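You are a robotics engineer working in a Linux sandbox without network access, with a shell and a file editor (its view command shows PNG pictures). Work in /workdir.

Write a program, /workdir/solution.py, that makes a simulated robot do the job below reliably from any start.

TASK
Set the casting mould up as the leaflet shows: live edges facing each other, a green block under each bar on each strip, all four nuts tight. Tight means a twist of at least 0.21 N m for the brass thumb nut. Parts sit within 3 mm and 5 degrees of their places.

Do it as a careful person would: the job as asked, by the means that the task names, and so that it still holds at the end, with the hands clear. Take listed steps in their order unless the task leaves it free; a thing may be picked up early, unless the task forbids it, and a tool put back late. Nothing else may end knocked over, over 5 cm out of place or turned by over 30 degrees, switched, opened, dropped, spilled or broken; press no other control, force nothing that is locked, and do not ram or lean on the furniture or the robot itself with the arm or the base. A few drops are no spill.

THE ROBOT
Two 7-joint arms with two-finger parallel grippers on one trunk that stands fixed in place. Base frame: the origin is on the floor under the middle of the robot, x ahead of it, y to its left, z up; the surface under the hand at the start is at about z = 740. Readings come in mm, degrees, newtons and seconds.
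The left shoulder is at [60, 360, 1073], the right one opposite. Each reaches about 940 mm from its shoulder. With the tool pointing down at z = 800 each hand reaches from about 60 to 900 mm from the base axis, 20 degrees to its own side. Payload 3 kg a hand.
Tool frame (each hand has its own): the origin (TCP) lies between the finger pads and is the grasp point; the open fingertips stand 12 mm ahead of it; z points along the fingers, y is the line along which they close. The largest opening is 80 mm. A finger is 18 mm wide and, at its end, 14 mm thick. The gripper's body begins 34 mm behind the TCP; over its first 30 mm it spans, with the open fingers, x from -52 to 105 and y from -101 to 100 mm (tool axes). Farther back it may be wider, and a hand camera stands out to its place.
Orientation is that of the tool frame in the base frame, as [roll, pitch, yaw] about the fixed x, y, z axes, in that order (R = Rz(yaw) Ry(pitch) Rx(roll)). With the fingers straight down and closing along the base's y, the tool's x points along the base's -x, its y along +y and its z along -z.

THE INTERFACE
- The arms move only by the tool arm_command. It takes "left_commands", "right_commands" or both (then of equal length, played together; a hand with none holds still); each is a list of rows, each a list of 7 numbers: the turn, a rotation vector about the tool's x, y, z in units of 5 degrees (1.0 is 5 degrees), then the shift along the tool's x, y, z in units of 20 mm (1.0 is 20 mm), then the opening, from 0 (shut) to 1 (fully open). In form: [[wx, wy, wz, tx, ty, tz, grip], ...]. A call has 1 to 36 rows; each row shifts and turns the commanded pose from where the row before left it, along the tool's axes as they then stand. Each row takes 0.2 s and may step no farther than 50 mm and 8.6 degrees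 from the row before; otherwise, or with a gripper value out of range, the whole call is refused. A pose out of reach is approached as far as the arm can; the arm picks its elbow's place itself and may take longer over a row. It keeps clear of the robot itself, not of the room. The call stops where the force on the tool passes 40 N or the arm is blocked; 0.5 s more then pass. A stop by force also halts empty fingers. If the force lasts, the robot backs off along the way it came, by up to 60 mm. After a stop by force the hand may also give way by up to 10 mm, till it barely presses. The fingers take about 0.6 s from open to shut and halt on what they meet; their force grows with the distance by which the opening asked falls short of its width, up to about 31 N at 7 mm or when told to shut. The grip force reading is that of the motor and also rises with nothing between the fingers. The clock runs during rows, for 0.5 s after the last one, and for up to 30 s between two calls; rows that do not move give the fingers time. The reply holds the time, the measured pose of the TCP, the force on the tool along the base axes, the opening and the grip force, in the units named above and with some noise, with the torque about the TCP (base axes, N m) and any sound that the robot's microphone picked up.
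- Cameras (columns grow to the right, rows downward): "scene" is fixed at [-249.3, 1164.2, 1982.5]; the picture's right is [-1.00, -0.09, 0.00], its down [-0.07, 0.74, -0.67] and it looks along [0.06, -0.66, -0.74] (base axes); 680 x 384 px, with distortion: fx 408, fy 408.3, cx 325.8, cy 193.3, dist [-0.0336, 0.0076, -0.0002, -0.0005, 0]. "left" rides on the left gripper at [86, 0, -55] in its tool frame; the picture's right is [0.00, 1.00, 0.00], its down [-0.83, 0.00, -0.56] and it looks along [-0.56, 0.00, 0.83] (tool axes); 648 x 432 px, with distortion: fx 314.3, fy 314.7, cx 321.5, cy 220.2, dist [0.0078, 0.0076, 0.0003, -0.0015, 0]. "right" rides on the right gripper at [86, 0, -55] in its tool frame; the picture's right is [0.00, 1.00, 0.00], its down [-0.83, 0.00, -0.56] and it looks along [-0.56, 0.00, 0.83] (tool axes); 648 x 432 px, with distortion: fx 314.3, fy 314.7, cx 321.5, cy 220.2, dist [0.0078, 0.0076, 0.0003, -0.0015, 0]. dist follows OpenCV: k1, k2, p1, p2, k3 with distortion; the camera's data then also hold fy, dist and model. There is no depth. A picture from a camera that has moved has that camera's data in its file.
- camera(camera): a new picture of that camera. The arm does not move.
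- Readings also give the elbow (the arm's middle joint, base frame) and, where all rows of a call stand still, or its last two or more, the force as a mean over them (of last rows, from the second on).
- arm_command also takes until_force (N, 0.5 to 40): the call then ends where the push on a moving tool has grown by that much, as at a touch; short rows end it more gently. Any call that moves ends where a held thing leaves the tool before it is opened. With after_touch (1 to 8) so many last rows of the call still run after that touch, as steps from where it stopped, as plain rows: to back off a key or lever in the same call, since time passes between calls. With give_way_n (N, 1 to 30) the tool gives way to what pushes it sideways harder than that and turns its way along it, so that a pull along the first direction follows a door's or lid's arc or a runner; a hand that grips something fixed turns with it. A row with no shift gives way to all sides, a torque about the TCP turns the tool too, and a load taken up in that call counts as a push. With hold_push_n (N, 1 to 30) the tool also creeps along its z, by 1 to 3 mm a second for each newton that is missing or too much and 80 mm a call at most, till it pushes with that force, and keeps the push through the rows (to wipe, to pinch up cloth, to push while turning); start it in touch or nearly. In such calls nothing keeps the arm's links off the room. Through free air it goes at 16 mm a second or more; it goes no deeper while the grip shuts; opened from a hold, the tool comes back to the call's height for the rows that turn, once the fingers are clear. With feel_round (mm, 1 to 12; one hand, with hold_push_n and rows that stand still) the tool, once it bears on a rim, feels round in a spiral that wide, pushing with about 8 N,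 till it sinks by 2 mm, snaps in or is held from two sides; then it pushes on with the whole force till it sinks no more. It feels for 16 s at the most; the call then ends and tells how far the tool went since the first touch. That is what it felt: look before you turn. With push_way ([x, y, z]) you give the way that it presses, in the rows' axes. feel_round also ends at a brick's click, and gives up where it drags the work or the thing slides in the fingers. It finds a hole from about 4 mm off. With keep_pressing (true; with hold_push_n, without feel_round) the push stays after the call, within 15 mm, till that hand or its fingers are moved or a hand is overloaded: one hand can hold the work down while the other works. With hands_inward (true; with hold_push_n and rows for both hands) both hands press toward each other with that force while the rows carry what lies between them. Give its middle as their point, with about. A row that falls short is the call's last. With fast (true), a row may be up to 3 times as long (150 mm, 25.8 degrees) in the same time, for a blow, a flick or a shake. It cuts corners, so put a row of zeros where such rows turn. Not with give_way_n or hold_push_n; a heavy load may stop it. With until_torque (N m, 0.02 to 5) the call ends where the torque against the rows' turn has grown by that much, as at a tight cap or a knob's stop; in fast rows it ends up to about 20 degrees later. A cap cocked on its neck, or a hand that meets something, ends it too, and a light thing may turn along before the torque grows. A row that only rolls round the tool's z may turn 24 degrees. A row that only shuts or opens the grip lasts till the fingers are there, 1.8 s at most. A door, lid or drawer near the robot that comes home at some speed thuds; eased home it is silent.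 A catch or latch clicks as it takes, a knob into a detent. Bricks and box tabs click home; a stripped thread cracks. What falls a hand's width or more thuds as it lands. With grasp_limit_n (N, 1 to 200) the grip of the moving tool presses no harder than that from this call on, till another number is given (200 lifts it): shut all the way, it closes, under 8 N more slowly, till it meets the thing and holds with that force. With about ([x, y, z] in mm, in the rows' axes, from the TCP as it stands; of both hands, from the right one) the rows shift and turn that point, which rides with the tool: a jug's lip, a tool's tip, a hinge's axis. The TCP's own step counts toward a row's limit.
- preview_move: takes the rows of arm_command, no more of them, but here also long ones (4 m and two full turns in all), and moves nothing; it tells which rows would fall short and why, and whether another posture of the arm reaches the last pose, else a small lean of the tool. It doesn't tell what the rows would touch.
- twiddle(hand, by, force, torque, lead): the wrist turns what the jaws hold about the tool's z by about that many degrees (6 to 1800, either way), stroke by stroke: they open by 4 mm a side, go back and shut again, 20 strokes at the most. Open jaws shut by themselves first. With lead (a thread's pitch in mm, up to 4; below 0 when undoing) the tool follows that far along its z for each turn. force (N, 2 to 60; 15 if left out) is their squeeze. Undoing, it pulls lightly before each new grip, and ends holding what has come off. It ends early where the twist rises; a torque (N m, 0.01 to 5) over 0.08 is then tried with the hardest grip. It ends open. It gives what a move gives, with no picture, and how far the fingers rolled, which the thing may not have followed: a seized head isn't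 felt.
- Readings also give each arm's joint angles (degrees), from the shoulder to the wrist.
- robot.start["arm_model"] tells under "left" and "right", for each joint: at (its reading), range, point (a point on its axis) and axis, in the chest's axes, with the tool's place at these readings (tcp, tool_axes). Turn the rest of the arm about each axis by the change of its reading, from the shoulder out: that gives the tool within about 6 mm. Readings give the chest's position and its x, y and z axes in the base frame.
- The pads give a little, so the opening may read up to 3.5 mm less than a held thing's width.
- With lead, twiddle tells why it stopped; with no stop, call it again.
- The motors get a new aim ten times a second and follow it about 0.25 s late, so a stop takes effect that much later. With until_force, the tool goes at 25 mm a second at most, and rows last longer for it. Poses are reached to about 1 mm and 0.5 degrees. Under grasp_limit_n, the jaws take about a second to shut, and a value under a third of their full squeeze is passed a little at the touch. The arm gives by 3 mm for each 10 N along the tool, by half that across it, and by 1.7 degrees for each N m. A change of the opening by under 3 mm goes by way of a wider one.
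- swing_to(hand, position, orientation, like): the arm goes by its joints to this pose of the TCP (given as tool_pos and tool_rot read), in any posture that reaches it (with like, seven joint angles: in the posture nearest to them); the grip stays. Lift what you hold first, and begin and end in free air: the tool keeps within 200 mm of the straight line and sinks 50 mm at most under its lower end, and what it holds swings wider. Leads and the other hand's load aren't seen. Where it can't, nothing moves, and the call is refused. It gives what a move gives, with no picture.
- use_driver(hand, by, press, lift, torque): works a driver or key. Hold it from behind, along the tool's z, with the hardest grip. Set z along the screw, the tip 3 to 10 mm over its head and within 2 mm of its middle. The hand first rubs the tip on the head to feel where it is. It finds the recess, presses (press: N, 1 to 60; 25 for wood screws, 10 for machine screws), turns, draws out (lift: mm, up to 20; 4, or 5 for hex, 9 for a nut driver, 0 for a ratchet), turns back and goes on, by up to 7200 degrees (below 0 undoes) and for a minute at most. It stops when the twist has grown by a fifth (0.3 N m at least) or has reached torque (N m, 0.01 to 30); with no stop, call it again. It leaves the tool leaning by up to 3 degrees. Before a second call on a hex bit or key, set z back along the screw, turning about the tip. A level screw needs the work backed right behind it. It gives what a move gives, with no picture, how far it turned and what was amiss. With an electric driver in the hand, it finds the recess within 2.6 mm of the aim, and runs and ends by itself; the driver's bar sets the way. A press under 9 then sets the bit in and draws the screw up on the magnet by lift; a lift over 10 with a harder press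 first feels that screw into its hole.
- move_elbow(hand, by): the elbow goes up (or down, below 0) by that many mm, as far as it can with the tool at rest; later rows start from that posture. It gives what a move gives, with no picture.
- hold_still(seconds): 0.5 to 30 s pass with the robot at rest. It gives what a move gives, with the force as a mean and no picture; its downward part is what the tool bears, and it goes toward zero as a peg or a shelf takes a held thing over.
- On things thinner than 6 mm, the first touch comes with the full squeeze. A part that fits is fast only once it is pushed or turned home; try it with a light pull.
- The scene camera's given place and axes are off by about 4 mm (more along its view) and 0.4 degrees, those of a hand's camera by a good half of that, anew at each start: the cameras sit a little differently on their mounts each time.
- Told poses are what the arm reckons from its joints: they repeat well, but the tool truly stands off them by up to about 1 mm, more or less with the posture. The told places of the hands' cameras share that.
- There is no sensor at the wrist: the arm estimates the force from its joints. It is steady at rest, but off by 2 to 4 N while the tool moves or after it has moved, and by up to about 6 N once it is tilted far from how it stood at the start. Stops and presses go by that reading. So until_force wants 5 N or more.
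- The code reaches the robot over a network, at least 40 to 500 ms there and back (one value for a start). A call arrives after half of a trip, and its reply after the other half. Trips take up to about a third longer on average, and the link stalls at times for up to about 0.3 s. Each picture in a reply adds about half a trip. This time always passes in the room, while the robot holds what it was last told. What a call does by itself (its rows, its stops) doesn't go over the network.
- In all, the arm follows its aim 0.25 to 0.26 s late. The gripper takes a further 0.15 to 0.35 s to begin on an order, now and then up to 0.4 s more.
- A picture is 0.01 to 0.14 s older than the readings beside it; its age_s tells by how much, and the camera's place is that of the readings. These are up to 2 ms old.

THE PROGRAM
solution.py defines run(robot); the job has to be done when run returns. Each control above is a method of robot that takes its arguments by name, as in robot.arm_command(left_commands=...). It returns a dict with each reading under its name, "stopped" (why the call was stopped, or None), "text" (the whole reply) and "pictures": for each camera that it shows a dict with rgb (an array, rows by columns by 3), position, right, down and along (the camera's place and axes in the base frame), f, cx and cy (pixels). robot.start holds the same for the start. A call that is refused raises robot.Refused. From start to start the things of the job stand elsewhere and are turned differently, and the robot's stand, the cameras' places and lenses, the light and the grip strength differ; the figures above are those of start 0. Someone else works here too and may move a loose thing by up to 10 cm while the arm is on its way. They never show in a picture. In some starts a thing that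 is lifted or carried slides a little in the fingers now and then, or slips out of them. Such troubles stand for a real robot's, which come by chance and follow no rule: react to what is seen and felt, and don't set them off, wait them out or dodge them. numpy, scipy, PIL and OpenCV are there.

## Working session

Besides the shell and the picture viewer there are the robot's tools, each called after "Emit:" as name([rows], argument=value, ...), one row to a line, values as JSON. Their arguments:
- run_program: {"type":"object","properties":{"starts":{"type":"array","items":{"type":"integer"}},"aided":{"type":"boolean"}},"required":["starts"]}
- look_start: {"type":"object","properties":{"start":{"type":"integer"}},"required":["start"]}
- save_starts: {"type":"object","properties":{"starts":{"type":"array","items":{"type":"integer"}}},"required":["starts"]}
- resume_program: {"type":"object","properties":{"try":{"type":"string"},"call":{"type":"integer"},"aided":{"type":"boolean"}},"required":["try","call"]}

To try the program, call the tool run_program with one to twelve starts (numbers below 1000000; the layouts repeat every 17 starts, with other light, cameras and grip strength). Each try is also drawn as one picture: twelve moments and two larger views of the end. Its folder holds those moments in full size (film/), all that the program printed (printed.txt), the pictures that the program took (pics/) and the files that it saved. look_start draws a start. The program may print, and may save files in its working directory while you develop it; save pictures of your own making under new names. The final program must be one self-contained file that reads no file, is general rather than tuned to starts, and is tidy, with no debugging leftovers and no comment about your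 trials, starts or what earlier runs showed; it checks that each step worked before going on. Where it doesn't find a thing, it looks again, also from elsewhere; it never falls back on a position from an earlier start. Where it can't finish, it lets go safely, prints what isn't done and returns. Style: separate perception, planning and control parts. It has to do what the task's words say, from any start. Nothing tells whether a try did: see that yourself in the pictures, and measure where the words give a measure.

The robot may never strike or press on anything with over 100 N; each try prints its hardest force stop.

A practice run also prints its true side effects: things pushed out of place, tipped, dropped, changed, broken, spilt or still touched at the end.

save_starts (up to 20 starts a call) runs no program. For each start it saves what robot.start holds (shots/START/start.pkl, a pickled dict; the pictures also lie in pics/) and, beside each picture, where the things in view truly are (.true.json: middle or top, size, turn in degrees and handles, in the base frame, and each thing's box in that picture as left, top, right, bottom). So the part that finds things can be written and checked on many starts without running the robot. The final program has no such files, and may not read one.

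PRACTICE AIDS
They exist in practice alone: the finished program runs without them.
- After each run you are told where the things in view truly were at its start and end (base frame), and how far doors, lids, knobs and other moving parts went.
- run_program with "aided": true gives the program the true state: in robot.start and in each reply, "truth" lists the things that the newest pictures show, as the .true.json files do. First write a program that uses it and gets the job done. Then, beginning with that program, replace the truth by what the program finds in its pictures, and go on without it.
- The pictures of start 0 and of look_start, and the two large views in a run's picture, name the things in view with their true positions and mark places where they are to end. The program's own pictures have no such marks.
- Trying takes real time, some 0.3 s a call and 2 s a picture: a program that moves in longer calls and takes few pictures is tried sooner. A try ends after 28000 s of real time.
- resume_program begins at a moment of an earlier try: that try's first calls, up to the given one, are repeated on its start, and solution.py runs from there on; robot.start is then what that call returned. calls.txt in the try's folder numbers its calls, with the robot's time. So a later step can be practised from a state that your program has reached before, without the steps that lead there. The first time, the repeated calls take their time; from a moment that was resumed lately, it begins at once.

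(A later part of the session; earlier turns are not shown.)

```bash
cd /workdir; cat src/60_skills.py
```

```text
# ======================================================================================
# Control, 2: moving about, and taking the pictures that perception needs
# ======================================================================================

PARKING = {side: shift(400, 520 * way, 1080) @ DOWN for side, way in (("left", 1), ("right", -1))}
BENCH_AREA = (180, -660), (1100, 860)
# Rounds of camera places over the bench: arm, x, y, and how far the camera is leant toward straight down.
SURVEYS = [
    [("left", 380, 520, 20), ("left", 600, 520, 10), ("left", 600, 200, 10), ("left", 380, 200, 20),
     ("right", 380, -330, 20), ("right", 600, -330, 10), ("right", 600, 20, 10), ("right", 380, 20, 20)],
    [("left", 420, 660, 26), ("left", 620, 620, 10), ("left", 660, 340, 8), ("left", 420, 340, 26),
     ("right", 420, -440, 26), ("right", 660, -400, 8), ("right", 620, -100, 10), ("right", 420, -100, 26)],
]
SURVEY_HEIGHT = 1130.0
SWING_HEIGHT = 1020.0


class Workplace:
    """The two arms and the scene that they share."""

    def __init__(self, robot):
        self.arms = {side: Arm(robot, side) for side in SHOULDERS}
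        self.scene = Scene()

    def travel(self, arm, goal, then=None):
        """Bring an arm to a pose, with the other one out of the way unless it offers a part.
        `then` must be in reach from there."""
        other = self.arms[OTHER_SIDE[arm.side]]
        if not other.load and goal is not PARKING[arm.side]:
            self.park(other)
        if arm.contorted:
            self.unwind(arm)
        path = route(self.scene.points(arm.load), arm.side, arm.aim, arm.twist, goal, arm.boxes)
        if not path or not arm.reaches(*path, *([] if then is None else [then])):
            self.scene.refused.append((arm.side, goal if then is None else then))
            raise NoWay(f"the {arm.side} arm has no way to its goal")
        arm.glide(*path)

    def try_travel(self, arm, goal):
        try:
            self.travel(arm, goal)
        except NoWay:
            return False
        return True

    @staticmethod
    def unwind(arm):
        """Rise well clear of the bench and take up the usual posture again, if the joints find a way to it."""
        arm.move(raised(arm.aim, max(0.0, SWING_HEIGHT - arm.pose[2, 3])), step=25.0)
        if arm.pose[2, 3] < SWING_HEIGHT - 90:
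            raise Trouble(f"the {arm.side} arm can't rise")
        x, y = np.clip(arm.pose[0, 3], 420, 560), arm.pose[1, 3]
        for point in ((x, y, SWING_HEIGHT + 40), (x, y, SWING_HEIGHT + 120), (600, 0.8 * y, SWING_HEIGHT + 80)):
            if arm.swing(shift(*point) @ DOWN):
                break

    def park(self, arm):
        if distance(arm.aim, PARKING[arm.side]) > 5.0:
            self.travel(arm, PARKING[arm.side])

    def views_of(self, arm, target, distances, count, apart, taken=(), toward=()):
        """Pictures of a point from directions that are well apart."""
        candidates, taken, views = viewpoints(self.scene, arm.side, target, distances), list(taken), []
        for _ in range(count + 4):
            if len(views) == count or not candidates:
                break
            pose = next_viewpoint(candidates, target, taken, [arm.aim, *toward], apart)
            candidates = [candidate for candidate in candidates if candidate[1] is not pose]
            if self.try_travel(arm, pose):
                taken.append(pose)
                views.append(arm.look())
        return views

    def nearest_arm(self, point):
        """The arm that is at work if it can look at the point, else the one on that side."""
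        def remoteness(arm):
            parked = distance(arm.aim, PARKING[arm.side]) < 5.0
            return max(650.0, np.linalg.norm((point - SHOULDERS[arm.side])[:2])) + 100 * parked
        return min(self.arms.values(), key=remoteness)

    def survey(self, places):
        views = []
        for side, x, y, lean in places:
            pose = turn(y=lean) @ DOWN
            pose = within_reach(side, shift(*((x, y, SURVEY_HEIGHT) - (pose @ CAMERA)[:3, 3])) @ pose)
            if self.try_travel(self.arms[side], pose):
                views.append(self.arms[side].look())
        return views

    def explore(self):
        """Find the base, calibrate both cameras on it, and find the parts and the obstacles."""
        scene, views = self.scene, []
        for places in SURVEYS:
            views += self.survey(places)
            for arm in self.arms.values():
                if arm.own(views):
                    arm.mount.gains = white_balance(arm.own(views))
            if scene.base is None and not self.find_base(views):
                continue
            self.find_missing(views, Plan(*BENCH_AREA, 3.0))
            scene.bench = Bench(views, Plan(*BENCH_AREA, 4.0), scene.things())
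            if not scene.missing():
                return
        if scene.base is None:
            raise Trouble("the base is not in sight")

    def find_base(self, views):
        """Find the base and make both arms agree on its place."""
        scene, arms = self.scene, [self.arms["right"], self.arms["left"]]
        for fit in search("base", views, Plan(*BENCH_AREA, 5.0), [], 2, levels=(TABLE_Z,))[:2]:
            scene.base = raised(fit.pose, TABLE_Z + PLATE - fit.pose[2, 3]) @ turn(z=180 * (fit.pose[0, 1] < 0))
            scene.bench = Bench(views, Plan(*BENCH_AREA, 4.0), scene.things())
            places = [scene.base[:3, 3].copy() for arm in arms if self.calibrate(arm, views)]
            if len(places) == len(arms):
                scene.base[:3, 3] = np.mean(places, axis=0)
                for arm, place in zip(arms, places):
                    arm.add_bias(scene.base[:3, 3] - place, views)
                return True
        scene.base = None
        return False

    def calibrate(self, arm, survey):
        """Fit the camera's seat on the hand to pictures of the base from all round, near and far."""
        views = self.views_of(arm, self.scene.base[:3, 3], (270, 320), 3, 38.0) + arm.own(survey)
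        fit = fit_shape("base", self.scene.base, views, (5, 5, 0.6, 0.05, 0.05, 3), 8.0, mount=arm.mount)
        arm.mount.calibrated = fit.support > 0.4
        if arm.mount.calibrated:
            self.scene.base = fit.pose
        else:
            arm.mount.correction = np.eye(4)
        return arm.mount.calibrated

    def find_missing(self, views, plan, thorough=False):
        """Search the views for parts that the scene lacks; thoroughly, also faint ones, fallen over or on the mould.
        Where a close look has failed before, only a sure find counts."""
        scene = self.scene
        levels = (TABLE_Z, TABLE_Z + BOARD_HEIGHT)
        if thorough:
            levels += tuple(TABLE_Z + PLATE + z for z in (0, 24, 36, 58))
        for kind in ("long wall", "short wall", "red strip", "yellow strip", "bar", "block", "nut"):
            if not scene.missing()[kind]:
                continue
            for fit in search(kind, views, plan, scene.things(), scene.missing()[kind], levels, thorough):
                doubted = any(distance(fit.pose, pose) < 25 for pose in scene.false_finds)
                sure = fit.score > SURE_SCORE.get(kind, 0.42) + 0.1 * (doubted and kind not in SURE_SCORE)
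                if scene.missing()[kind] and (sure or thorough and not doubted and fit.score > FAINT_SCORE.get(kind, 0.3)):
                    scene.parts.append(Part(kind, scene.grounded(kind, fit.pose), vouched=doubted))

    def find_again(self, part):
        """Look for a part that is not where it was thought to be: around there, then everywhere."""
        scene, point = self.scene, np.r_[part.pose[:2, 3], TABLE_Z + 20]
        scene.parts.remove(part)
        scene.false_finds.append(part.pose)
        views = self.views_of(self.nearest_arm(point), point, (320, 260), 3, 35.0)
        if views:
            self.track_base(views)
            self.find_missing(views, Plan(point[:2] - 270, point[:2] + 270, 3.0), thorough=True)
        if scene.missing()[part.kind]:
            self.look_everywhere()

    def look_everywhere(self):
        views = []
        for places in SURVEYS:
            if self.scene.missing():
                views += self.survey(places)
                self.find_missing(views, Plan(*BENCH_AREA, 3.0), thorough=True)

    def look_again(self, part):
        """Take a fresh, close look at a part."""
        self.update(part, self.views_of(self.nearest_arm(part.pose[:3, 3]), part.pose[:3, 3], (220, 280, 340), 2, 35.0))

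    def update(self, part, views):
        scene = self.scene
        if scene.is_over_base(part.pose):
            self.require_base(views)
        if fit := confirm(part.kind, part.pose, views, scene.things(part)):
            part.pose = scene.grounded(part.kind, fit.pose)
        elif not part.vouched:
            part.slot, part.lost = None, True
            raise Trouble(f"a {part.kind} is not where it was")

    def track_base(self, views):
        """Update the base's pose, and with it that of the parts on it; False if it doesn't show there."""
        fit = refit_base(self.scene.base, views, self.scene.things()[1:])
        if fit:
            self.scene.move_base(fit.pose)
        return bool(fit)

    def require_base(self, views):
        if not self.track_base(views):
            self.scene.base_lost = True
            raise Trouble("the base doesn't show where it was")

    def find_base_again(self):
        """Look for the base, with all that is on it, around where it last was."""
        scene, last = self.scene, self.scene.base
        views = self.views_of(self.nearest_arm(last[:3, 3]), last[:3, 3], (380, 330), 3, 30.0)
        load = [(part.kind, inverse(last) @ part.pose) for part in scene.parts if part.slot]
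        fit = search_laden_base(last, load, views)
        if not fit:
            raise Trouble("the base is not in sight")
        scene.move_base(fit.pose)
        scene.base_lost = False

    def inspect(self):
        """Look at the mould and free the slots of parts that don't sit right. Where that happens
        for a second time, what lies under the part is in doubt too."""
        scene = self.scene
        views = self.views_of(self.nearest_arm(scene.base[:3, 3]), scene.base[:3, 3] + 20 * UP, (250, 300), 2, 42.0)
        self.require_base(views)
        misfits = []
        for part in [part for part in scene.parts if part.slot and part.kind != "nut"]:
            if fit := confirm(part.kind, part.pose, views, scene.things(part)):
                part.pose = fit.pose
            if not scene.is_covered(part):
                if not fit or not sits_right(scene.base, part, part.slot):
                    self.look_again(part)
                if not sits_right(scene.base, part, part.slot):
                    print(f"a {part.kind} doesn't sit right")
                    misfits.append(part.slot)
                    part.slot = None
        scene.shaken = any(slot in scene.misfits for slot in misfits)
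        scene.misfits += misfits


# ======================================================================================
# Control, 3: taking, seating and tightening parts
# ======================================================================================

THREAD_PITCH = 1.25
SNUG = 1.0
NUT_FACET, STROKE = 45.0, 270.0
LIGHT_GRIP = 9.0
HAUL_STROKE = 45.0
SEARCH_RINGS = [(-radius * math.cos(angle), -radius * math.sin(angle), 0.4 * (i % 3 - 1)) for radius, count in ((1.7, 6), (2.8, 9))
                for i, angle in enumerate((np.arange(count) + 0.5) * 2 * np.pi / count)]


class Handler:
    """What the hands do with a part."""

    def __init__(self, workplace):
        self.place, self.scene = workplace, workplace.scene

    def look_closely(self, transfer):
        """See the part from the side and from right above its grasp."""
        arm, part = self.place.arms[transfer.side], transfer.part
        above = within_reach(arm.side, raised(transfer.grasp, 62.0))
        distances = (170, 220) if part.kind in ROUND else (230, 280)
        views = self.place.views_of(arm, part.pose[:3, 3], distances, 1, 25.0, taken=[above], toward=[above])
        self.place.travel(arm, above, then=transfer.grasp)
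        views.append(arm.look())
        self.place.update(part, views)
        if self.scene.stud_of(part):
            raise Trouble("a nut turns out to be on a stud")

    def pick(self, transfer):
        arm, part, grasp = self.place.arms[transfer.side], transfer.part, transfer.grasp
        part.vouched = False
        arm.open_to(transfer.source.opening)
        if distance(arm.aim, grasp) > 90 or angle_between(arm.aim, grasp) > 10:
            self.place.travel(arm, within_reach(arm.side, raised(grasp, 62.0)), then=grasp)
        arm.glide(backed(grasp, 35.0))
        if arm.lower(grasp) > 2.5:
            self.scene.refused.append((arm.side, grasp))
            raise Trouble(f"the hand met something on its way down to a {part.kind}")
        arm.take(part, transfer.source.pose, transfer.hold)
        if not arm.move(raised(arm.aim, 12.0), raised(arm.aim, 35.0), step=12.0):
            raise Trouble(f"lifting a {part.kind} failed: {arm.stopped}")

    def hand_over(self, giver, meeting):
        """Pass the held part to the other hand, and return that hand."""
        part, taker = giver.load, self.place.arms[OTHER_SIDE[giver.side]]
        self.place.travel(giver, meeting.pose @ giver.hold.pose)
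        aside, back, tool = relay_approach(part.pose @ meeting.relay.pose)
        self.place.travel(taker, aside, then=tool)
        taker.grip = (meeting.relay.width + 24) / FULL_OPENING
        taker.glide(back)
        fit = fit_shape(part.kind, part.pose, [taker.look()], (3, 3, 3, 1.5, 2, 2), 7.0)
        pose = fit.pose if fit.support > 0.4 else part.pose
        tool = pose @ meeting.relay.pose
        taker.glide(tool @ shift(z=-25))
        if not taker.move(tool, step=5.0, until_force=TOUCH):
            raise Trouble(f"the {taker.side} hand met something on its way to a {part.kind}")
        taker.take(part, pose, meeting.relay)
        self.withdraw(giver)
        return taker

    def withdraw(self, arm):
        """Leave the part to the other hand."""
        arm.open_to(min(FULL_OPENING, arm.width + 24))
        arm.glide(*relay_approach(arm.aim)[1::-1])
        arm.grip = 1.0
        self.place.park(arm)

    def check_hold(self, arm, view):
        """Measure how the part lies in the fingers now."""
        part = arm.load
        fit = fit_held(part.kind, part.pose, view, [("base", self.scene.base)])
        if not arm.holds_width(arm.hold.width) or fit.support < (0.15 if part.hard_to_see else 0.33):
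            part.hard_to_see = True
            raise Trouble(f"a {part.kind} is not in the fingers as it should be")
        part.pose, arm.hold = fit.pose, replace(arm.hold, pose=inverse(fit.pose) @ arm.pose)

    def aim_at(self, arm, slot, seat):
        """The tool pose that puts the held part at `seat` (on the base), by a fresh picture of both."""
        view = arm.look()
        self.check_hold(arm, view)
        self.place.require_base([view])
        tool = seated_tool(slot.kind, self.scene.base @ seat, arm.hold)
        points = self.scene.points(arm.load)
        if not slot_goals(self.scene, slot.kind, [slot], arm.hold) or clearance(
                points, hand_boxes(arm.hold.width + RELEASE_PLAY), tool, stretch=3.0) < -2.0:
            raise Trouble(f"a {slot.kind} has slid too far in the fingers")
        return tool

    def seat(self, arm, goal):
        """Carry the held part to its slot and work it in."""
        slot, scene = goal.slot, self.scene
        seat = inverse(scene.base) @ goal.pose
        depth = THREAD_START if slot.kind == "nut" else 0.0
        tool = goal.pose @ arm.hold.pose
        over_studs = scene.base[2, 3] + STUD_TOP + 14 - lowest(slot.kind, goal.pose)
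        self.place.travel(arm, within_reach(arm.side, raised(tool, over_studs)), then=tool)
        tool = self.aim_at(arm, slot, seat)
        close = max(slot.entry + 8, 38.0 if slot.kind == "long wall" else 22.0)
        if over_studs > close + 10:
            arm.glide(raised(tool, arm.aim[2, 3] - tool[2, 3]), raised(tool, close))
            tool = self.aim_at(arm, slot, seat)
        if slot.kind == "long wall":
            outward = shift(*(2.0 * goal.pose[:3, 1]))
            arm.glide(raised(outward @ tool, close))
            arm.lower(raised(outward @ tool, slot.entry + 3.5), gently=0.0)
        if arm.aim[2, 3] - tool[2, 3] < close + 15:
            arm.move(raised(tool, arm.aim[2, 3] - tool[2, 3]))
        self.work_in(arm, slot, raised(tool, depth))
        part = arm.load
        part.slot = slot
        part.pose = raised(scene.base @ seat, depth)
        arm.load = None
        if slot.kind == "nut":
            arm.close(LIGHT_GRIP)
            self.screw(arm, part)
        self.let_go(arm)

    def work_in(self, arm, slot, tool):
        """Lower the part; where it rides on an edge, rub it round under a light push till it drops in.
        A part that stays just above its place is left to settle, and to be judged by eye."""
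        slack = 1.5 if slot.kind == "long wall" else 3.5
        free = arm.torque
        gap = arm.lower(raised(tool, -1.0), gently=12.0 if slot.entry < 20 else slot.entry + 4) - 1.0
        riding_end = math.copysign(1.0, np.cross(UP, arm.torque - free) @ tool[:3, 0])
        lengthwise = [(-2.8 * riding_end, 0.0, 0.0)] if slot.kind == "long wall" else []
        centre, steps = tool, iter(lengthwise + SEARCH_RINGS if slot.entry else ())
        while gap > slack and arm.holds_width(arm.hold.width):
            step = next(steps, None)
            if step is None:
                break
            arm.press_along(shift(*(centre[:3, :2] @ step[:2] * (1, 1, 0))) @ centre @ turn(z=step[2]), TOUCH)
            before, gap = gap, arm.pose[2, 3] - tool[2, 3]
            if gap > slack and before - gap > 3.5:
                centre, steps = raised(arm.aim, -gap), iter(SEARCH_RINGS)
                gap = arm.lower(raised(centre, -1.0), gently=12.0) - 1.0
        if gap > slot.safe or not arm.holds_width(arm.hold.width):
            raise Trouble(f"a {slot.kind} won't go into its place")
        if gap > slack:
            arm.move(raised(centre, gap))

    def screw(self, arm, nut):
        """Run a held nut down its stud and, if the bar's other end is held too, draw it tight."""
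        while self.scene.height_of(nut) > SNUG + 0.05:
            self.stroke(arm, nut, LIGHT_GRIP, (self.scene.height_of(nut) - SNUG) * 360 / THREAD_PITCH)
        nut.run_down = True
        if self.scene.is_due(nut):
            self.draw_tight(arm, nut)

    def stroke(self, arm, nut, force, most, pace=23.0):
        """Turn a nut by up to `most` degrees, after a fresh grip if the wrist has little way left."""
        if arm.wound < 40.0 - STROKE / 2:
            back = NUT_FACET * math.floor((STROKE / 2 + 12 - arm.wound) / NUT_FACET)
            arm.regrip(NUT_WIDTH + 10, -back, arm.aim[2, 3] - (nut.pose @ holds("nut")[0].pose)[2, 3], LIGHT_GRIP)
            if force > LIGHT_GRIP and not arm.stopped:
                arm.close(force)
        start = arm.twist
        if arm.stopped or not arm.holds_width(NUT_WIDTH) or not arm.roll(min(most, arm.wound + STROKE / 2), pace):
            raise Trouble("the fingers have lost a nut on its stud")
        nut.pose = raised(nut.pose, (arm.twist - start) * THREAD_PITCH / 360)

    def draw_tight(self, arm, nut):
        """Turn a nut with the firmest grip till its knurls have twice forced the fingers apart.
        That takes a twist of the grip force times the length of a flat: 0.3 N m or more."""
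        arm.close()
        narrowest, slips = arm.width, 0
        while slips < 2:
            if self.scene.height_of(nut) < -3.0:
                raise Trouble("a nut doesn't get tight")
            self.stroke(arm, nut, STRONGEST_GRIP, 2 * NUT_FACET / 3, pace=7.5)
            slipped = arm.width > narrowest + 0.6
            narrowest, slips = arm.width if slipped else min(narrowest, arm.width), slips + slipped
        nut.tight = True

    def resume_nut(self, nut):
        """Take hold of a nut that is loose on its stud and go on turning it."""
        scene = self.scene
        self.place.look_again(nut)
        if scene.stud_of(nut) is not nut.slot:
            nut.slot, nut.run_down = None, False
            raise Trouble("a nut is not on its stud")
        seat, height = scene.base @ nut.slot.pose, scene.height_of(nut)
        nut.pose = raised(seat, np.clip(height, -0.5, THREAD_START))
        regrip = plan_regrip(scene, nut)
        if not regrip:
            scene.refused.clear()
            raise Trouble("a nut is out of reach")
        arm, tool = self.place.arms[regrip[0]], regrip[1]
        self.place.travel(arm, raised(tool, 35.0), then=tool)
        self.place.track_base([arm.look()])
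        arm.open_to(44.0)
        arm.lower(shift(*(scene.base @ nut.slot.pose - seat)[:3, 3]) @ tool)
        arm.close(LIGHT_GRIP)
        if nut.run_down and height < SNUG + 2.0:
            self.draw_tight(arm, nut)
        else:
            self.screw(arm, nut)
        self.let_go(arm)

    def haul(self, target):
        """Pull the base some way toward the robot by one of its studs."""
        scene = self.scene
        grip = plan_haul(scene)
        if not grip:
            raise Trouble("the base is out of reach")
        arm, tool = self.place.arms[grip[0]], grip[1]
        pull = shift(max(-HAUL_STROKE, target[0, 3] - scene.base[0, 3]))
        self.place.travel(arm, raised(tool, 45.0), then=tool)
        arm.open_to(STUD_HOLD.width + 30)
        if arm.lower(tool) > 2.5:
            raise Trouble("the hand met something on its way down to a stud")
        arm.close(LIGHT_GRIP)
        arm.close()
        if not arm.holds_width(STUD_HOLD.width):
            raise Trouble("the fingers missed a stud")
        arm.move(pull @ arm.aim, step=6.0, rest=1)
        scene.move_base(shift(*(arm.pose - tool)[:2, 3]) @ scene.base)
        scene.base_lost = True
        arm.open_to(STUD_HOLD.width + 20)
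        self.let_go(arm)

    def put_down(self, arm, goal):
        """Set the held part down on a free spot."""
        part = arm.load
        tool = goal.pose @ arm.hold.pose
        self.place.travel(arm, within_reach(arm.side, raised(tool, 25.0)), then=tool)
        arm.lower(raised(tool, -3.0))
        level = lowest(part.kind, goal.pose)
        rest = upright(part.pose) if tilt(part.pose) < 45 else part.pose
        self.let_go(arm)
        part.pose = raised(rest, level - lowest(part.kind, rest))

    def let_go(self, arm):
        """Open a little and rise clear."""
        arm.open_to(min(FULL_OPENING, arm.width + RELEASE_PLAY + 1))
        arm.move(backed(arm.aim, 15.0), within_reach(arm.side, backed(arm.aim, 50.0)), step=18.0)
        arm.grip = 1.0
```

```bash
cd /workdir; grep -n -e ' roll ' -e 'nut' -e 'close' runs/033_start59/printed.txt | cut -c1-170 | tail -120
```

```text
110:[282|433]   close w 22.6 F [-1.   1.1  1.5] Tz -0.12 G 41.0
119:[304|474]   close w 22.6 F [-1.9  0.2 -1. ] Tz 0.26 G 41.0
126:[322|510]   close w 0.0 F [0.8 0.7 1.5] Tz -0.12 G 32.1
138:[351|553]   close w 22.6 F [-0.5  0.9  2.3] Tz -0.08 G 40.9
156:[379|596]   close w 21.4 F [-1.3 -0.7  0.7] Tz 0.01 G 40.8
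164:[397|630]   close w 21.4 F [-1.2  0.9  0.3] Tz 0.04 G 41.4
176:[411|651] plan nut [377.2 397.5 747.9] h-85.2 t2.7 left c4 hold[0.  0.  8.5] p0 tw[43.1 -0.  -0. ] -> slot [440.2  81.5 823.2]
178:[421|673]  confirm nut [376.9 397.7 747.6] h-179.1 t3.6 s0.86 d[ -0.2  -0.3  -0.3   5.4  -3.5 -93.8] ERR[-0.1  0.7  0.6] t0
179:[421|673] plan nut [376.9 397.7 748. ] h-86.7 t3.6 left c4 hold[0.  0.  8.5] p0 tw[41.5  0.   0. ] -> slot [440.2  81.5 823.2]
181:[425|682]   close w 28.1 F [0.2 1.5 1.8] Tz -0.12 G 40.9
183:[429|688]  held nut s0.83 n40 d(tool)[0.5 1.2 0.8] rot[-0.2  0.3 -0. ] in tool [0.5 1.2 9.2] ERR[-0.2  0.9  0.6] t0
185:[432|694]   close w 28.5 F [0.7 1.5 1.4] Tz -0.12 G 10.8
187:the fingers have lost a nut on its stud
188:[446|730]  confirm nut [440.7  81.4 827.5] h-135.2 t5.9 s0.82 d[  0.6   0.7  -1.9   5.1  -3.4 -48.4] ERR[ 0.7  0.4 -0.5] t0
190:[452|745]   close w 28.1 F [-1.1  1.3  1. ] Tz -0.01 G 11.1
191:[463|782] plan nut [476.2 490.8 747.9] h-85.2 t2.7 left c5 hold[0.  0.  8.5] p0 tw[-35.2  -0.   -0. ] -> slot [446.4 -28.  823.1]
192:[469|789]  confirm nut [476.3 490.9 747.5] h135.3 t3.5 s0.85 d[  -0.1    0.1   -0.3    5.1   -4.2 -139.4] ERR[0.3 0.9 0.5] t0
193:[469|789] plan nut [476.3 490.9 748. ] h-86.7 t3.5 left c5 hold[0.  0.  8.5] p0 tw[-36.6  -0.   -0. ] -> slot [446.4 -28.  823.1]
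195:[473|802]   close w 26.1 F [0.5 0.8 1.1] Tz -0.13 G 40.8
197:[477|807]  held nut s0.88 n40 d(tool)[0.1 1.1 4.4] rot[-0.2  1.1  0. ] in tool [ 0.7  1.1 13.2] ERR[ 0.2  1.1 -0.1] t0
199:[480|813]   close w 26.5 F [-0.1  1.1  2.2] Tz -0.08 G 8.6
200:[501|895] plan nut [481.9 432.8 756.8] h-85.2 t2.0 left c7 hold[ 0.  0. 13.] p0 tw[-5. -0. -0.] -> slot [594.1  90.7 823.5]
201:[507|902]  confirm nut [482.3 433.  756.2] h-85.2 t2.0 s0.93 d[-0.1  0.4 -0.5  1.   0.1  0. ] ERR[0.3 1.  0.2] t0
202:[507|902] plan nut [482.3 433.  756.8] h-86.8 t2.0 left c7 hold[ 0.  0. 13.] p0 tw[-6.6 -0.  -0. ] -> slot [594.1  90.7 823.5]
204:[511|913]   close w 26.1 F [-1.7  1.4  1.4] Tz -0.09 G 40.8
206:[515|917]  held nut s0.82 n38 d(tool)[0.4 1.  0.6] rot[-0.2  0.2  0. ] in tool [ 0.8  1.  13.5] ERR[ 0.4  1.4 -0.3] t0
209:[518|923]   close w 26.5 F [-0.1  0.5 -1. ] Tz -0.01 G 9.5
211:the fingers have lost a nut on its stud
213:[538|982]  confirm nut [594.6  89.1 825.8] h-64.5 t2.1 s0.82 d[ 0.3  0.2 -1.6  0.8 -1.9 -0. ] ERR[ 0.6  1.1 -1.2] t0
215:[544|997]   close w 27.3 F [-0.6  1.8  1. ] Tz -0.02 G 11.2
216:[548|1010]   close w 26.1 F [-1.3 -0.3  0.8] Tz -0.12 G 39.5
217:[549|1012]   roll 30 tw -95/-79 z 832.9 w 26.1 F [-6.5  1.9  0.8] Tz 0.05 
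218:[550|1014]   roll 30 tw -125/-105 z 832.9 w 26.1 F [-2.7  0.5  0.4] Tz -0.08 
219:[552|1021]   close w 26.1 F [-0.7  3.   1.7] Tz -0.16 G 39.7
220:[553|1022]   roll 30 tw 70/69 z 833.1 w 26.1 F [1.  1.  1.8] Tz -0.02 
221:[554|1024]   roll 30 tw 40/42 z 832.9 w 26.1 F [0.9 1.7 0.2] Tz -0.10 
222:[555|1026]   roll 30 tw 10/15 z 832.8 w 26.1 F [-0.8  2.4  1.3] Tz -0.15 
223:[556|1027]   roll 30 tw -20/-11 z 832.7 w 26.1 F [-2.4  2.6  1. ] Tz -0.06 
224:[557|1029]   roll 30 tw -50/-38 z 832.6 w 26.1 F [-4.5  0.8  1.4] Tz -0.09 
225:[558|1030]   roll 30 tw -80/-65 z 832.5 w 26.1 F [-4.6  1.9  2.2] Tz -0.10 
226:[559|1032]   roll 30 tw -110/-92 z 832.3 w 26.1 F [-3.5  1.   1.2] Tz -0.10 
227:[560|1033]   roll 30 tw -140/-119 z 832.2 w 26.1 F [-3.2  1.9  0.4] Tz -0.10 
228:[562|1040]   close w 26.1 F [-1.   0.9  0.8] Tz -0.08 G 39.9
229:[563|1042]   roll 30 tw 55/56 z 831.7 w 26.1 F [-0.9  1.2  0.1] Tz -0.20 
230:[564|1043]   roll 30 tw 25/29 z 831.7 w 26.1 F [ 1.1 -1.   2.2] Tz -0.04 
231:[565|1045]   roll 30 tw -5/3 z 831.6 w 26.1 F [-1.2 -0.8  0.1] Tz -0.09 
232:[566|1046]   roll 30 tw -35/-25 z 831.6 w 26.1 F [-1.6 -3.1  1.2] Tz -0.16 
233:[567|1048]   roll 30 tw -65/-52 z 831.5 w 26.1 F [-1.6 -1.8  1.6] Tz -0.08 
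234:[568|1050]   roll 30 tw -95/-78 z 831.3 w 26.1 F [-2.4  0.   1. ] Tz -0.11 
235:[569|1051]   roll 30 tw -125/-105 z 831.2 w 26.1 F [-3.6 -1.1  0.7] Tz -0.16 
236:[571|1058]   close w 26.1 F [-0.8  1.6  1.6] Tz -0.08 G 39.2
237:[572|1059]   roll 30 tw 70/69 z 831.4 w 26.1 F [-0.7  0.2  0.1] Tz -0.09 
238:[573|1061]   roll 30 tw 40/42 z 831.2 w 26.1 F [-1.   2.2  1.4] Tz -0.12 
239:[574|1062]   roll 30 tw 10/15 z 831.1 w 26.1 F [0.4 2.  0.5] Tz -0.08 
240:[575|1064]   roll 30 tw -20/-12 z 831.0 w 26.1 F [-3.4  1.9  0.6] Tz -0.12 
241:[576|1066]   roll 30 tw -50/-38 z 830.9 w 26.1 F [-2.7  0.9  0.9] Tz -0.02 
242:[577|1067]   roll 30 tw -80/-65 z 830.7 w 26.1 F [-3.8  1.9  0.8] Tz -0.05 
243:[578|1069]   roll 30 tw -110/-91 z 830.6 w 26.1 F [-3.3  0.9  1.8] Tz 0.17 
244:[579|1070]   roll 30 tw -140/-117 z 830.7 w 27.3 F [-1.  -0.7  0.6] Tz 0.35 
245:[581|1077]   close w 27.3 F [0.6 1.5 0.2] Tz -0.08 G 38.9
246:[582|1079]   roll 30 tw 55/55 z 830.8 w 26.9 F [0.6 1.1 0.8] Tz -0.15 
247:[583|1080]   roll 30 tw 25/29 z 830.8 w 28.1 F [0.3 2.1 0.5] Tz 0.21 
248:[591|1090]  confirm nut [440.6  80.5 824.2] h-87.0 t5.0 s0.87 d[ 0.8  0.3  0.2  0.5 -5.   0. ] ERR[ 0.6 -0.5 -0.8] t0
250:[597|1103]   close w 28.1 F [0.4 1.3 1.8] Tz -0.09 G 10.4
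251:[598|1105]   close w 27.7 F [0.8 1.9 1.8] Tz -0.06 G 38.9
252:[599|1106]   roll 30 tw 54/60 z 833.3 w 28.1 F [-0.6  0.5  1.7] Tz 0.26 
253:[600|1108]   roll 30 tw 24/32 z 833.2 w 26.9 F [-3.  -0.8  0.7] Tz 0.46 
254:[601|1110]   roll 30 tw -6/3 z 833.3 w 27.3 F [-3.9 -0.4  1.1] Tz -0.01 
255:[602|1111]   roll 30 tw -36/-24 z 833.3 w 28.1 F [-4.1  1.6  1.9] Tz 0.30 
256:[603|1113]   roll 30 tw -66/-51 z 833.4 w 26.9 F [-3.9  2.2  1.1] Tz 0.35 
257:[604|1114]   roll 30 tw -96/-79 z 833.5 w 27.3 F [-1.2  1.1  1.3] Tz -0.09 
258:[605|1116]   roll 30 tw -126/-105 z 833.5 w 28.1 F [-0.8  0.3  0.4] Tz 0.16 
259:[607|1119] plan nut [722.8 416.9 747.9] h-85.2 t2.8 left c7 hold[0.  0.  8.5] p0 tw[44.8  0.   0. ] -> slot [600.4 -20.2 823.2]
260:[614|1132]  confirm nut [722.9 417.6 747.5] h0.0 t2.6 s0.85 d[-0.6  0.2 -0.4 -2.9 -4.8 85.2] ERR[-0.1  1.6  0.5] t0
261:[614|1132] plan nut [722.9 417.6 747.8] h-87.0 t2.6 left c7 hold[0.  0.  8.5] p0 tw[43. -0. -0.] -> slot [600.4 -20.2 823.2]
263:[618|1141]   close w 28.1 F [-0.6  1.6  0.7] Tz -0.05 G 40.9
265:[622|1146]  held nut s0.86 n41 d(tool)[0.4 1.2 0.5] rot[-0.2  0.2 -0. ] in tool [0.1 1.1 9.3] ERR[ 0.5  1.3 -0. ] t0
267:[625|1152]   close w 28.9 F [-1.9  1.3  1.6] Tz -0.02 G 10.0
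269:the fingers have lost a nut on its stud
270:[648|1224]  confirm nut [600.1 -20.9 824.3] h-87.1 t1.5 s0.81 d[ 0.4 -0.2 -2.2  1.5 -0.3  0. ] ERR[   6.1 -108.9    1.3] t0
272:[656|1244]   close w 28.5 F [-0.7 -3.   0.2] Tz 0.17 G 11.5
273:[657|1246]   close w 28.1 F [-0.7 -2.9  0.2] Tz 0.17 G 38.9
274:[658|1247]   roll 30 tw 53/48 z 833.4 w 28.1 F [ 0.4 -4.3  1. ] Tz 0.12 
275:[659|1249]   roll 30 tw 23/21 z 833.3 w 28.1 F [-0.3 -4.1  0.6] Tz 0.02 
276:[660|1250]   roll 30 tw -7/-5 z 833.2 w 28.1 F [-1.3 -3.9  0.4] Tz 0.00 
277:[661|1252]   roll 30 tw -37/-32 z 832.9 w 28.1 F [-1.7 -4.4 -0.2] Tz 0.09 
278:[662|1253]   roll 30 tw -67/-59 z 832.8 w 28.1 F [-0.1 -4.7 -0.1] Tz 0.02 
279:[663|1255]   roll 30 tw -97/-85 z 832.7 w 28.1 F [ 0.1 -2.9  0. ] Tz 0.02 
280:[664|1256]   roll 30 tw -127/-113 z 832.6 w 28.1 F [-0.4 -4.1  0.1] Tz 0.06 
281:[666|1264]   close w 28.1 F [-2.5 -3.2 -1.1] Tz 0.15 G 39.0
282:[667|1265]   roll 30 tw 68/61 z 832.6 w 28.1 F [-3.3 -2.8 -0.3] Tz 0.03 
283:[668|1267]   roll 30 tw 38/34 z 832.5 w 28.1 F [-1.6 -3.  -0.3] Tz 0.17 
284:[669|1268]   roll 30 tw 8/8 z 832.4 w 28.1 F [-1.6 -3.7 -0.1] Tz 0.09 
285:[670|1270]   roll 30 tw -22/-19 z 832.3 w 28.1 F [-0.4 -4.3 -1.2] Tz 0.01 
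286:[671|1272]   roll 30 tw -52/-46 z 832.2 w 28.1 F [-1.2 -3.2 -0.5] Tz 0.01 
287:[672|1273]   roll 30 tw -82/-72 z 832.1 w 28.1 F [-0.7 -3.2 -1.8] Tz 0.05 
288:[673|1275]   roll 30 tw -112/-99 z 832.0 w 28.1 F [-1.2 -3.7 -1.3] Tz -0.01 
289:[675|1282]   close w 28.1 F [-0.6 -3.6 -1.9] Tz 0.06 G 38.7
290:[676|1284]   roll 30 tw 83/75 z 831.9 w 28.1 F [-1.1 -3.9 -1.5] Tz 0.15 
291:[677|1286]   roll 30 tw 53/48 z 831.8 w 28.1 F [-1.2 -2.3 -2.4] Tz 0.10 
292:[678|1287]   roll 30 tw 23/22 z 831.9 w 28.1 F [-2.8 -4.6  0.4] Tz 0.06 
293:[679|1289]   roll 30 tw -7/-5 z 831.8 w 28.1 F [ 0.4 -3.8 -1.3] Tz 0.08 
294:[680|1290]   roll 30 tw -37/-32 z 831.8 w 28.1 F [-0.5 -3.6 -1.3] Tz 0.19 
295:[681|1292]   roll 30 tw -67/-58 z 831.5 w 28.1 F [ 0.3 -3.6 -2. ] Tz 0.34 
296:[682|1294]   roll 30 tw -97/-85 z 831.5 w 26.1 F [ 1.2 -2.5 -0.2] Tz 0.37 
297:[683|1296]   roll 30 tw -127/-112 z 831.5 w 26.1 F [-4.4 -4.9  0.6] Tz 0.53 
298:[685|1303]   close w 26.1 F [-2.8 -5.3  1. ] Tz 0.18 G 38.5
299:[686|1305]   roll 30 tw 68/61 z 831.3 w 28.1 F [-0.7 -1.6 -1.3] Tz 0.36 
300:[687|1306]   roll 30 tw 38/35 z 831.3 w 27.7 F [-2.3 -0.3 -0.6] Tz 0.66 
301:[688|1308]   roll 30 tw 8/7 z 831.2 w 26.5 F [-1.3 -0.1 -0.6] Tz -0.17 
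302:[689|1309]   roll 30 tw -22/-19 z 831.2 w 28.1 F [ 1.9 -1.7 -1.5] Tz 0.10 
303:[697|1319]  confirm nut [446.3 -29.  823.6] h0.0 t3.3 s0.84 d[ 0.5 -0.2 -0.7 -3.3 -1.3 87.1] ERR[0.3 0.  0.6] t0
305:[705|1339]   close w 28.5 F [-0.2  1.3  0.7] Tz -0.03 G 5.6
306:[706|1341]   close w 27.7 F [-0.1  0.7  0.6] Tz -0.12 G 38.6
307:[707|1342]   roll 30 tw 63/83 z 832.1 w 26.5 F [-1.6  1.9  0.6] Tz -0.39 
308:[708|1344]   roll 30 tw 33/57 z 832.2 w 28.1 F [-2.4  2.9  1.4] Tz 0.05 
309:[709|1346]   roll 30 tw 3/31 z 832.3 w 27.7 F [-3.   0.8 -0.2] Tz 0.27 
310:[710|1347]   roll 30 tw -27/2 z 832.3 w 26.5 F [-4.1  1.1 -0.1] Tz -0.19 
311:[711|1349]   roll 30 tw -57/-24 z 832.3 w 28.1 F [-4.5  3.1  5. ] Tz 0.00 
315:The mould is set up and all four nuts are tight.
```

```bash
cd /workdir; cat src/50_arm.py src/70_job.py
```

```text
# ======================================================================================
# Control, 1: one arm with its gripper and camera
# ======================================================================================

TOUCH = 7.0
STRONGEST_GRIP = 200.0


class Trouble(Exception):
    """A step didn't go as planned."""


class NoWay(Trouble):
    """A move is out of reach or blocked; nothing has moved."""


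def rows_between(poses, grip, step=48.0, angle=8.3):
    """Rows of arm_command that lead through the poses, from the first one on."""
    rows = []
    for start, end in zip(poses, poses[1:]):
        twist = rotation_vector(inverse(start) @ end)
        count = max(1, math.ceil(max(distance(start, end) / step, np.linalg.norm(twist) / angle)))
        for i in range(count):
            axes = (start @ turn(*(twist * i / count)))[:3, :3]
            rows.append([*(twist / count / 5), *(axes.T @ (end[:3, 3] - start[:3, 3]) / count / 20), grip])
    return np.array(rows).tolist()


def roll_rows(angle, pace, grip):
    count = max(1, math.ceil(abs(angle) / pace))
    return [[0, 0, angle / count / 5, 0, 0, 0, grip]] * count


class Arm:
    """`pose` is where the tool is measured to be, `aim` where it was last sent.
    `load` is the part between the fingers and `hold` how they hold it."""

    def __init__(self, robot, side):
        self.robot, self.side = robot, side
        self.mount = Mount()
        self.grip = 1.0
        self.load, self.hold = None, None
        self.read(robot.start)
        self.aim = self.pose

    def read(self, reply):
        self.pose = shift(*(reply[f"{self.side}_tool_pos"] + self.mount.bias))
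        self.pose[:3, :3] = Rotation.from_euler("xyz", reply[f"{self.side}_tool_rot"], degrees=True).as_matrix()
        self.force = np.array(reply[f"{self.side}_force"], float)
        self.torque = np.array(reply[f"{self.side}_torque"], float)
        self.width = reply[f"{self.side}_width"]
        self.joints = np.array(reply[f"{self.side}_joint angles"], float)
        self.stopped = reply.get("stopped")
        self.short = "out of reach" in reply.get("text", "")
        if self.load:
            self.load.pose = self.pose @ inverse(self.hold.pose)

    @property
    def wound(self):
        """How far the last joint stands from the middle of its range, anticlockwise from above."""
        return (self.joints[6] + 45.0) * (1 if self.side == "left" else -1)

    @property
    def twist(self):
        return twist_and_lean(self.side, self.aim, self.wound)[0]

    @property
    def lags(self):
        return distance(self.aim, self.pose) > 6.0 or angle_between(self.aim, self.pose) > 4.0

    @property
    def contorted(self):
        """Whether the elbow or the forearm has swung far round, or the tool has not followed its aim.
        With an empty hand, an elbow that has merely strayed to one side counts too."""
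        strayed = abs(self.wound - self.twist) > 34 + 0.8 * wrist_swivel(self.side, self.aim) or abs(self.joints[0]) > 120
        return ((np.abs(self.joints[[0, 2, 4]]) > (145, 120, 110)).any() or distance(self.aim, self.pose) > 6.0
                or strayed and not self.load)

    @property
    def boxes(self):
        return hand_boxes(self.width, self.load and (self.load.kind, inverse(self.hold.pose)))

    def send(self, rows, end, **options):
        """Play the rows, which end at the given pose; False if something stopped the arm."""
        for first in range(0, len(rows), 36):
            self.read(self.robot.arm_command(**{f"{self.side}_commands": rows[first:first + 36]}, **options))
            if self.stopped:
                break
        self.aim = self.pose if self.stopped else end
        return not self.stopped

    def move(self, *poses, step=48.0, rest=0, **options):
        rows = rows_between([self.aim, *poses] + [poses[-1]] * rest, self.grip, step)
        return self.send(rows, poses[-1], **options)

    def glide(self, *poses):
        """Move through free air and come to rest."""
        if not self.move(*poses, rest=1) or self.lags and not self.move(self.aim, rest=2):
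            raise Trouble(f"the {self.side} arm was stopped: {self.stopped}")
        if self.lags:
            raise Trouble(f"the {self.side} arm fell short")
        if not self.short:
            position = self.pose[:3, 3] + np.clip(self.aim[:3, 3] - self.pose[:3, 3], -0.7, 0.7)
            self.aim = turn(*np.clip(rotation_vector(self.aim @ inverse(self.pose)), -0.35, 0.35)) @ self.pose
            self.aim[:3, 3] = position

    def swing(self, pose):
        """Go by the joints to a pose high in the air, with the elbow up and the wrist unwound; False if refused."""
        angles = Rotation.from_matrix(pose[:3, :3]).as_euler("xyz", degrees=True)
        posture = [-azimuth(self.side, pose[:3, 3]), -15, 0, 135, 0, 60, 0]
        try:
            self.read(self.robot.swing_to(hand=self.side, position=pose[:3, 3].tolist(), orientation=angles.tolist(),
                                          like=posture))
        except self.robot.Refused:
            return False
        self.aim = self.pose
        return True

    def reaches(self, *poses):
        samples = poses[::-4][::-1]
        rows = rows_between([self.aim, *samples], self.grip, 400.0, 60.0)
        return "every row is in reach" in self.robot.preview_move(**{f"{self.side}_commands": rows})["text"]

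    def lower(self, goal, gently=8.0):
        """Go straight to the goal, slowly at the end, unless something is touched first.
        Returns how far above the goal the tool stands."""
        back = self.aim[:3, 3] - goal[:3, 3]
        near = shift(*(unit(back) * min(gently, np.linalg.norm(back)))) @ goal
        rows = rows_between([self.aim, near], self.grip, 5.0) + rows_between([near, goal], self.grip, 2.0)
        self.send(rows, goal, until_force=TOUCH)
        return self.pose[2, 3] - goal[2, 3]

    def press_along(self, pose, force):
        """Slide level to above the pose while pressing down, so that a part can drop into its seat."""
        level = raised(pose, self.aim[2, 3] - pose[2, 3])
        self.move(level, step=1.0, rest=2, hold_push_n=force, push_way=(self.aim[:3, :3].T @ -UP).tolist())
        self.aim = raised(self.aim, self.pose[2, 3] - self.aim[2, 3])

    def roll(self, angle, pace=23.0, **options):
        """Turn about the tool's own axis, by at most `pace` degrees a row; False if stopped."""
        return self.send(roll_rows(angle, pace, self.grip), self.aim @ turn(z=angle), **options)

    def regrip(self, width, angle, drop, force):
        """Open to a width, roll by an angle, go down by `drop` and shut again."""
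        grip, self.grip = width / FULL_OPENING, 0.0
        rows = [[0] * 6 + [grip], *roll_rows(angle, 23.0, grip), [0] * 5 + [drop / 20, grip], [0] * 6 + [grip], [0] * 7]
        return self.send(rows, self.aim @ turn(z=angle) @ shift(z=drop), grasp_limit_n=force)

    def open_to(self, width):
        self.load = None
        self.grip = float(np.clip(width / FULL_OPENING, 0.0, 1.0))
        self.move(self.aim)

    def close(self, force=STRONGEST_GRIP):
        self.grip = 0.0
        self.move(self.aim, grasp_limit_n=force)

    def holds_width(self, width):
        return -5.0 < self.width - width < 3.5

    def take(self, part, pose, hold):
        """Shut the fingers on a part that has this pose; they centre it between them."""
        self.close()
        if not self.holds_width(hold.width):
            raise Trouble(f"the fingers missed a {part.kind}")
        taken = inverse(pose) @ self.pose
        self.load, self.hold = part, replace(hold, pose=taken @ shift(y=(inverse(taken) @ hold.pose)[1, 3]))

    def look(self):
        picture = self.robot.camera(camera=self.side)["pictures"][self.side]
        return View(picture, self.pose, self.width, self.mount)

    def own(self, views):
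        """Those of the views that this arm's camera took."""
        return [view for view in views if view.mount is self.mount]

    def add_bias(self, bias, views):
        """Shift all places that this arm tells, also in the views that it has taken already."""
        self.mount.bias = self.mount.bias + bias
        self.pose, self.aim = shift(*bias) @ self.pose, shift(*bias) @ self.aim
        for view in self.own(views):
            view.told, view.tool = shift(*bias) @ view.told, shift(*bias) @ view.tool

# ======================================================================================
# The job
# ======================================================================================

MOST_TRIES_IN_VAIN = 16


class Job:
    def __init__(self, robot):
        self.place = Workplace(robot)
        self.scene = self.place.scene
        self.handler = Handler(self.place)
        self.mishaps = (Trouble, robot.Refused)
        self.hemmed_in = []

    def candidates(self, slots):
        """The loose parts that fit the slots, after a search if none is known."""
        def loose():
            return [part for part in self.scene.loose_parts() if part.kind in {slot.kind for slot in slots}]

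        if not loose():
            self.place.look_everywhere()
        if not loose():
            raise Trouble(f"no {slots[0].kind} is in sight")
        return loose()

    def choose(self, parts, slots):
        """The next transfer for one of the parts, planned on a close look at it."""
        scene = self.scene
        transfer = plan_next(scene, parts, slots)
        for _ in range(2):
            if transfer:
                self.handler.look_closely(transfer)
                part, side = transfer.part, transfer.side
                transfer = plan_next(scene, [part], slots, [side]) or plan_next(scene, [part], slots)
                if transfer and transfer.side == side:
                    return transfer
        if not transfer:
            scene.refused.clear()
            self.hemmed_in = parts if slots else []
            for part in parts:
                self.place.look_again(part)
            raise Trouble(f"there is no way to take a {parts[0].kind}")
        return transfer

    def advance(self, parts, slots):
        """Bring one of the parts to one of the slots, or to a spot from which it can go there."""
        transfer = self.choose(parts, slots)
        arm, goal = self.place.arms[transfer.side], transfer.goal
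        self.handler.pick(transfer)
        while goal and goal.relay:
            arm = self.handler.hand_over(arm, goal)
            goal = plan_onward(self.scene, arm.side, arm.load, arm.hold, slots)
        if not goal:
            raise Trouble(f"there is no way on for a {arm.load.kind}")
        (self.handler.seat if goal.slot else self.handler.put_down)(arm, goal)

    def bring_base_near(self, target):
        """Clear the way for a base that stands too far off, or pull it nearer."""
        if blocking := in_the_way(self.scene, target):
            self.advance([max(blocking, key=lambda part: SHAPES[part.kind].size[0])], [])
        else:
            self.handler.haul(target)

    def recover(self):
        """Get the hands free and clear after a trouble."""
        for arm in sorted(self.place.arms.values(), key=lambda arm: bool(arm.load)):
            other = self.place.arms[OTHER_SIDE[arm.side]]
            if arm.load:
                arm.move(arm.aim)
            if other.load and distance(arm.pose, other.pose) < 260:
                self.handler.withdraw(arm)
            elif arm.load and arm.holds_width(arm.hold.width):
                self.set_aside(arm)
            elif arm.load or arm.aim[2, 3] < 900:
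                if arm.load:
                    arm.load.lost = True
                self.handler.let_go(arm)
            arm.load, arm.grip = None, 1.0

    def set_aside(self, arm):
        """Put the held part on a free spot or, failing that, on what is under it."""
        part = arm.load
        for _ in range(2):
            try:
                if lowest(part.kind, part.pose) < 850:
                    arm.move(within_reach(arm.side, raised(arm.aim, 850 - lowest(part.kind, part.pose))), step=20.0)
                goal = arm.holds_width(arm.hold.width) and plan_put_down(self.scene, arm.side, part, arm.hold)
                if goal:
                    return self.handler.put_down(arm, goal)
            except Trouble as trouble:
                print(trouble)
        if arm.holds_width(arm.hold.width):
            arm.lower(raised(arm.aim, TABLE_Z - lowest(part.kind, part.pose)))
        part.lost = True
        self.handler.let_go(arm)

    def obstacle(self):
        """A loose part that must go to a free spot first: it lies on a shaken mould, or hems another one in."""
        scene, hemmed_in, self.hemmed_in = self.scene, self.hemmed_in, []
        on_mould = [part for part in scene.loose_parts() if scene.shaken and scene.is_over_base(part.pose)]
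        return scene.neighbour_of(hemmed_in) or max(on_mould, key=lambda part: part.pose[2, 3], default=None)

    def work_on(self, number):
        """Do the next thing for a step of the leaflet; returns the number of the step to go on with."""
        scene = self.scene
        if scene.base_lost:
            self.place.find_base_again()
        for part in [part for part in scene.parts if part.lost]:
            self.place.find_again(part)
        scene.claim_slots(STEPS[:number + 1])
        slots, due = scene.open_slots(STEPS[number]), [nut for nut in scene.loose_nuts() if scene.is_due(nut)]
        if obstacle := self.obstacle():
            self.advance([obstacle], [])
        elif scene.shaken or not (slots or due):
            self.place.inspect()
            return next((i for i, step in enumerate(STEPS) if scene.unfinished(step)), len(STEPS))
        elif due:
            self.handler.resume_nut(due[0])
        elif (target := haul_target(scene)) is not None:
            self.bring_base_near(target)
        else:
            self.advance(self.candidates(slots), slots)
        return number

    def assemble(self):
        """Work through the steps for as long as that leads somewhere."""
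        scene, number, least_left, in_vain = self.scene, 0, math.inf, 0
        while number < len(STEPS) and in_vain < MOST_TRIES_IN_VAIN:
            try:
                number = self.work_on(number)
            except self.mishaps as trouble:
                print(trouble)
                scene.shaken |= any(arm.load and scene.is_over_base(arm.pose, 60.0) for arm in self.place.arms.values())
                with contextlib.suppress(*self.mishaps):
                    self.recover()
            left = sum(len(scene.open_slots(step)) + len(scene.unfinished(step)) for step in STEPS)
            least_left, in_vain = min(least_left, left), 0 if left < least_left else in_vain + 1

    def finish(self):
        """Leave the hands empty and clear, and tell how things stand."""
        with contextlib.suppress(*self.mishaps):
            self.recover()
        for arm in self.place.arms.values():
            with contextlib.suppress(*self.mishaps):
                self.place.park(arm)
        undone = [slot.kind for step in STEPS for slot in self.scene.unfinished(step)]
        if undone:
            print("Not done, still to be placed or tightened:", ", ".join(undone))
        else:
            print("The mould is set up and all four nuts are tight.")


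def run(robot):
    job = Job(robot)
    try:
        job.place.explore()
        job.assemble()
    except job.mishaps as trouble:
        print(trouble)
    job.finish()
```

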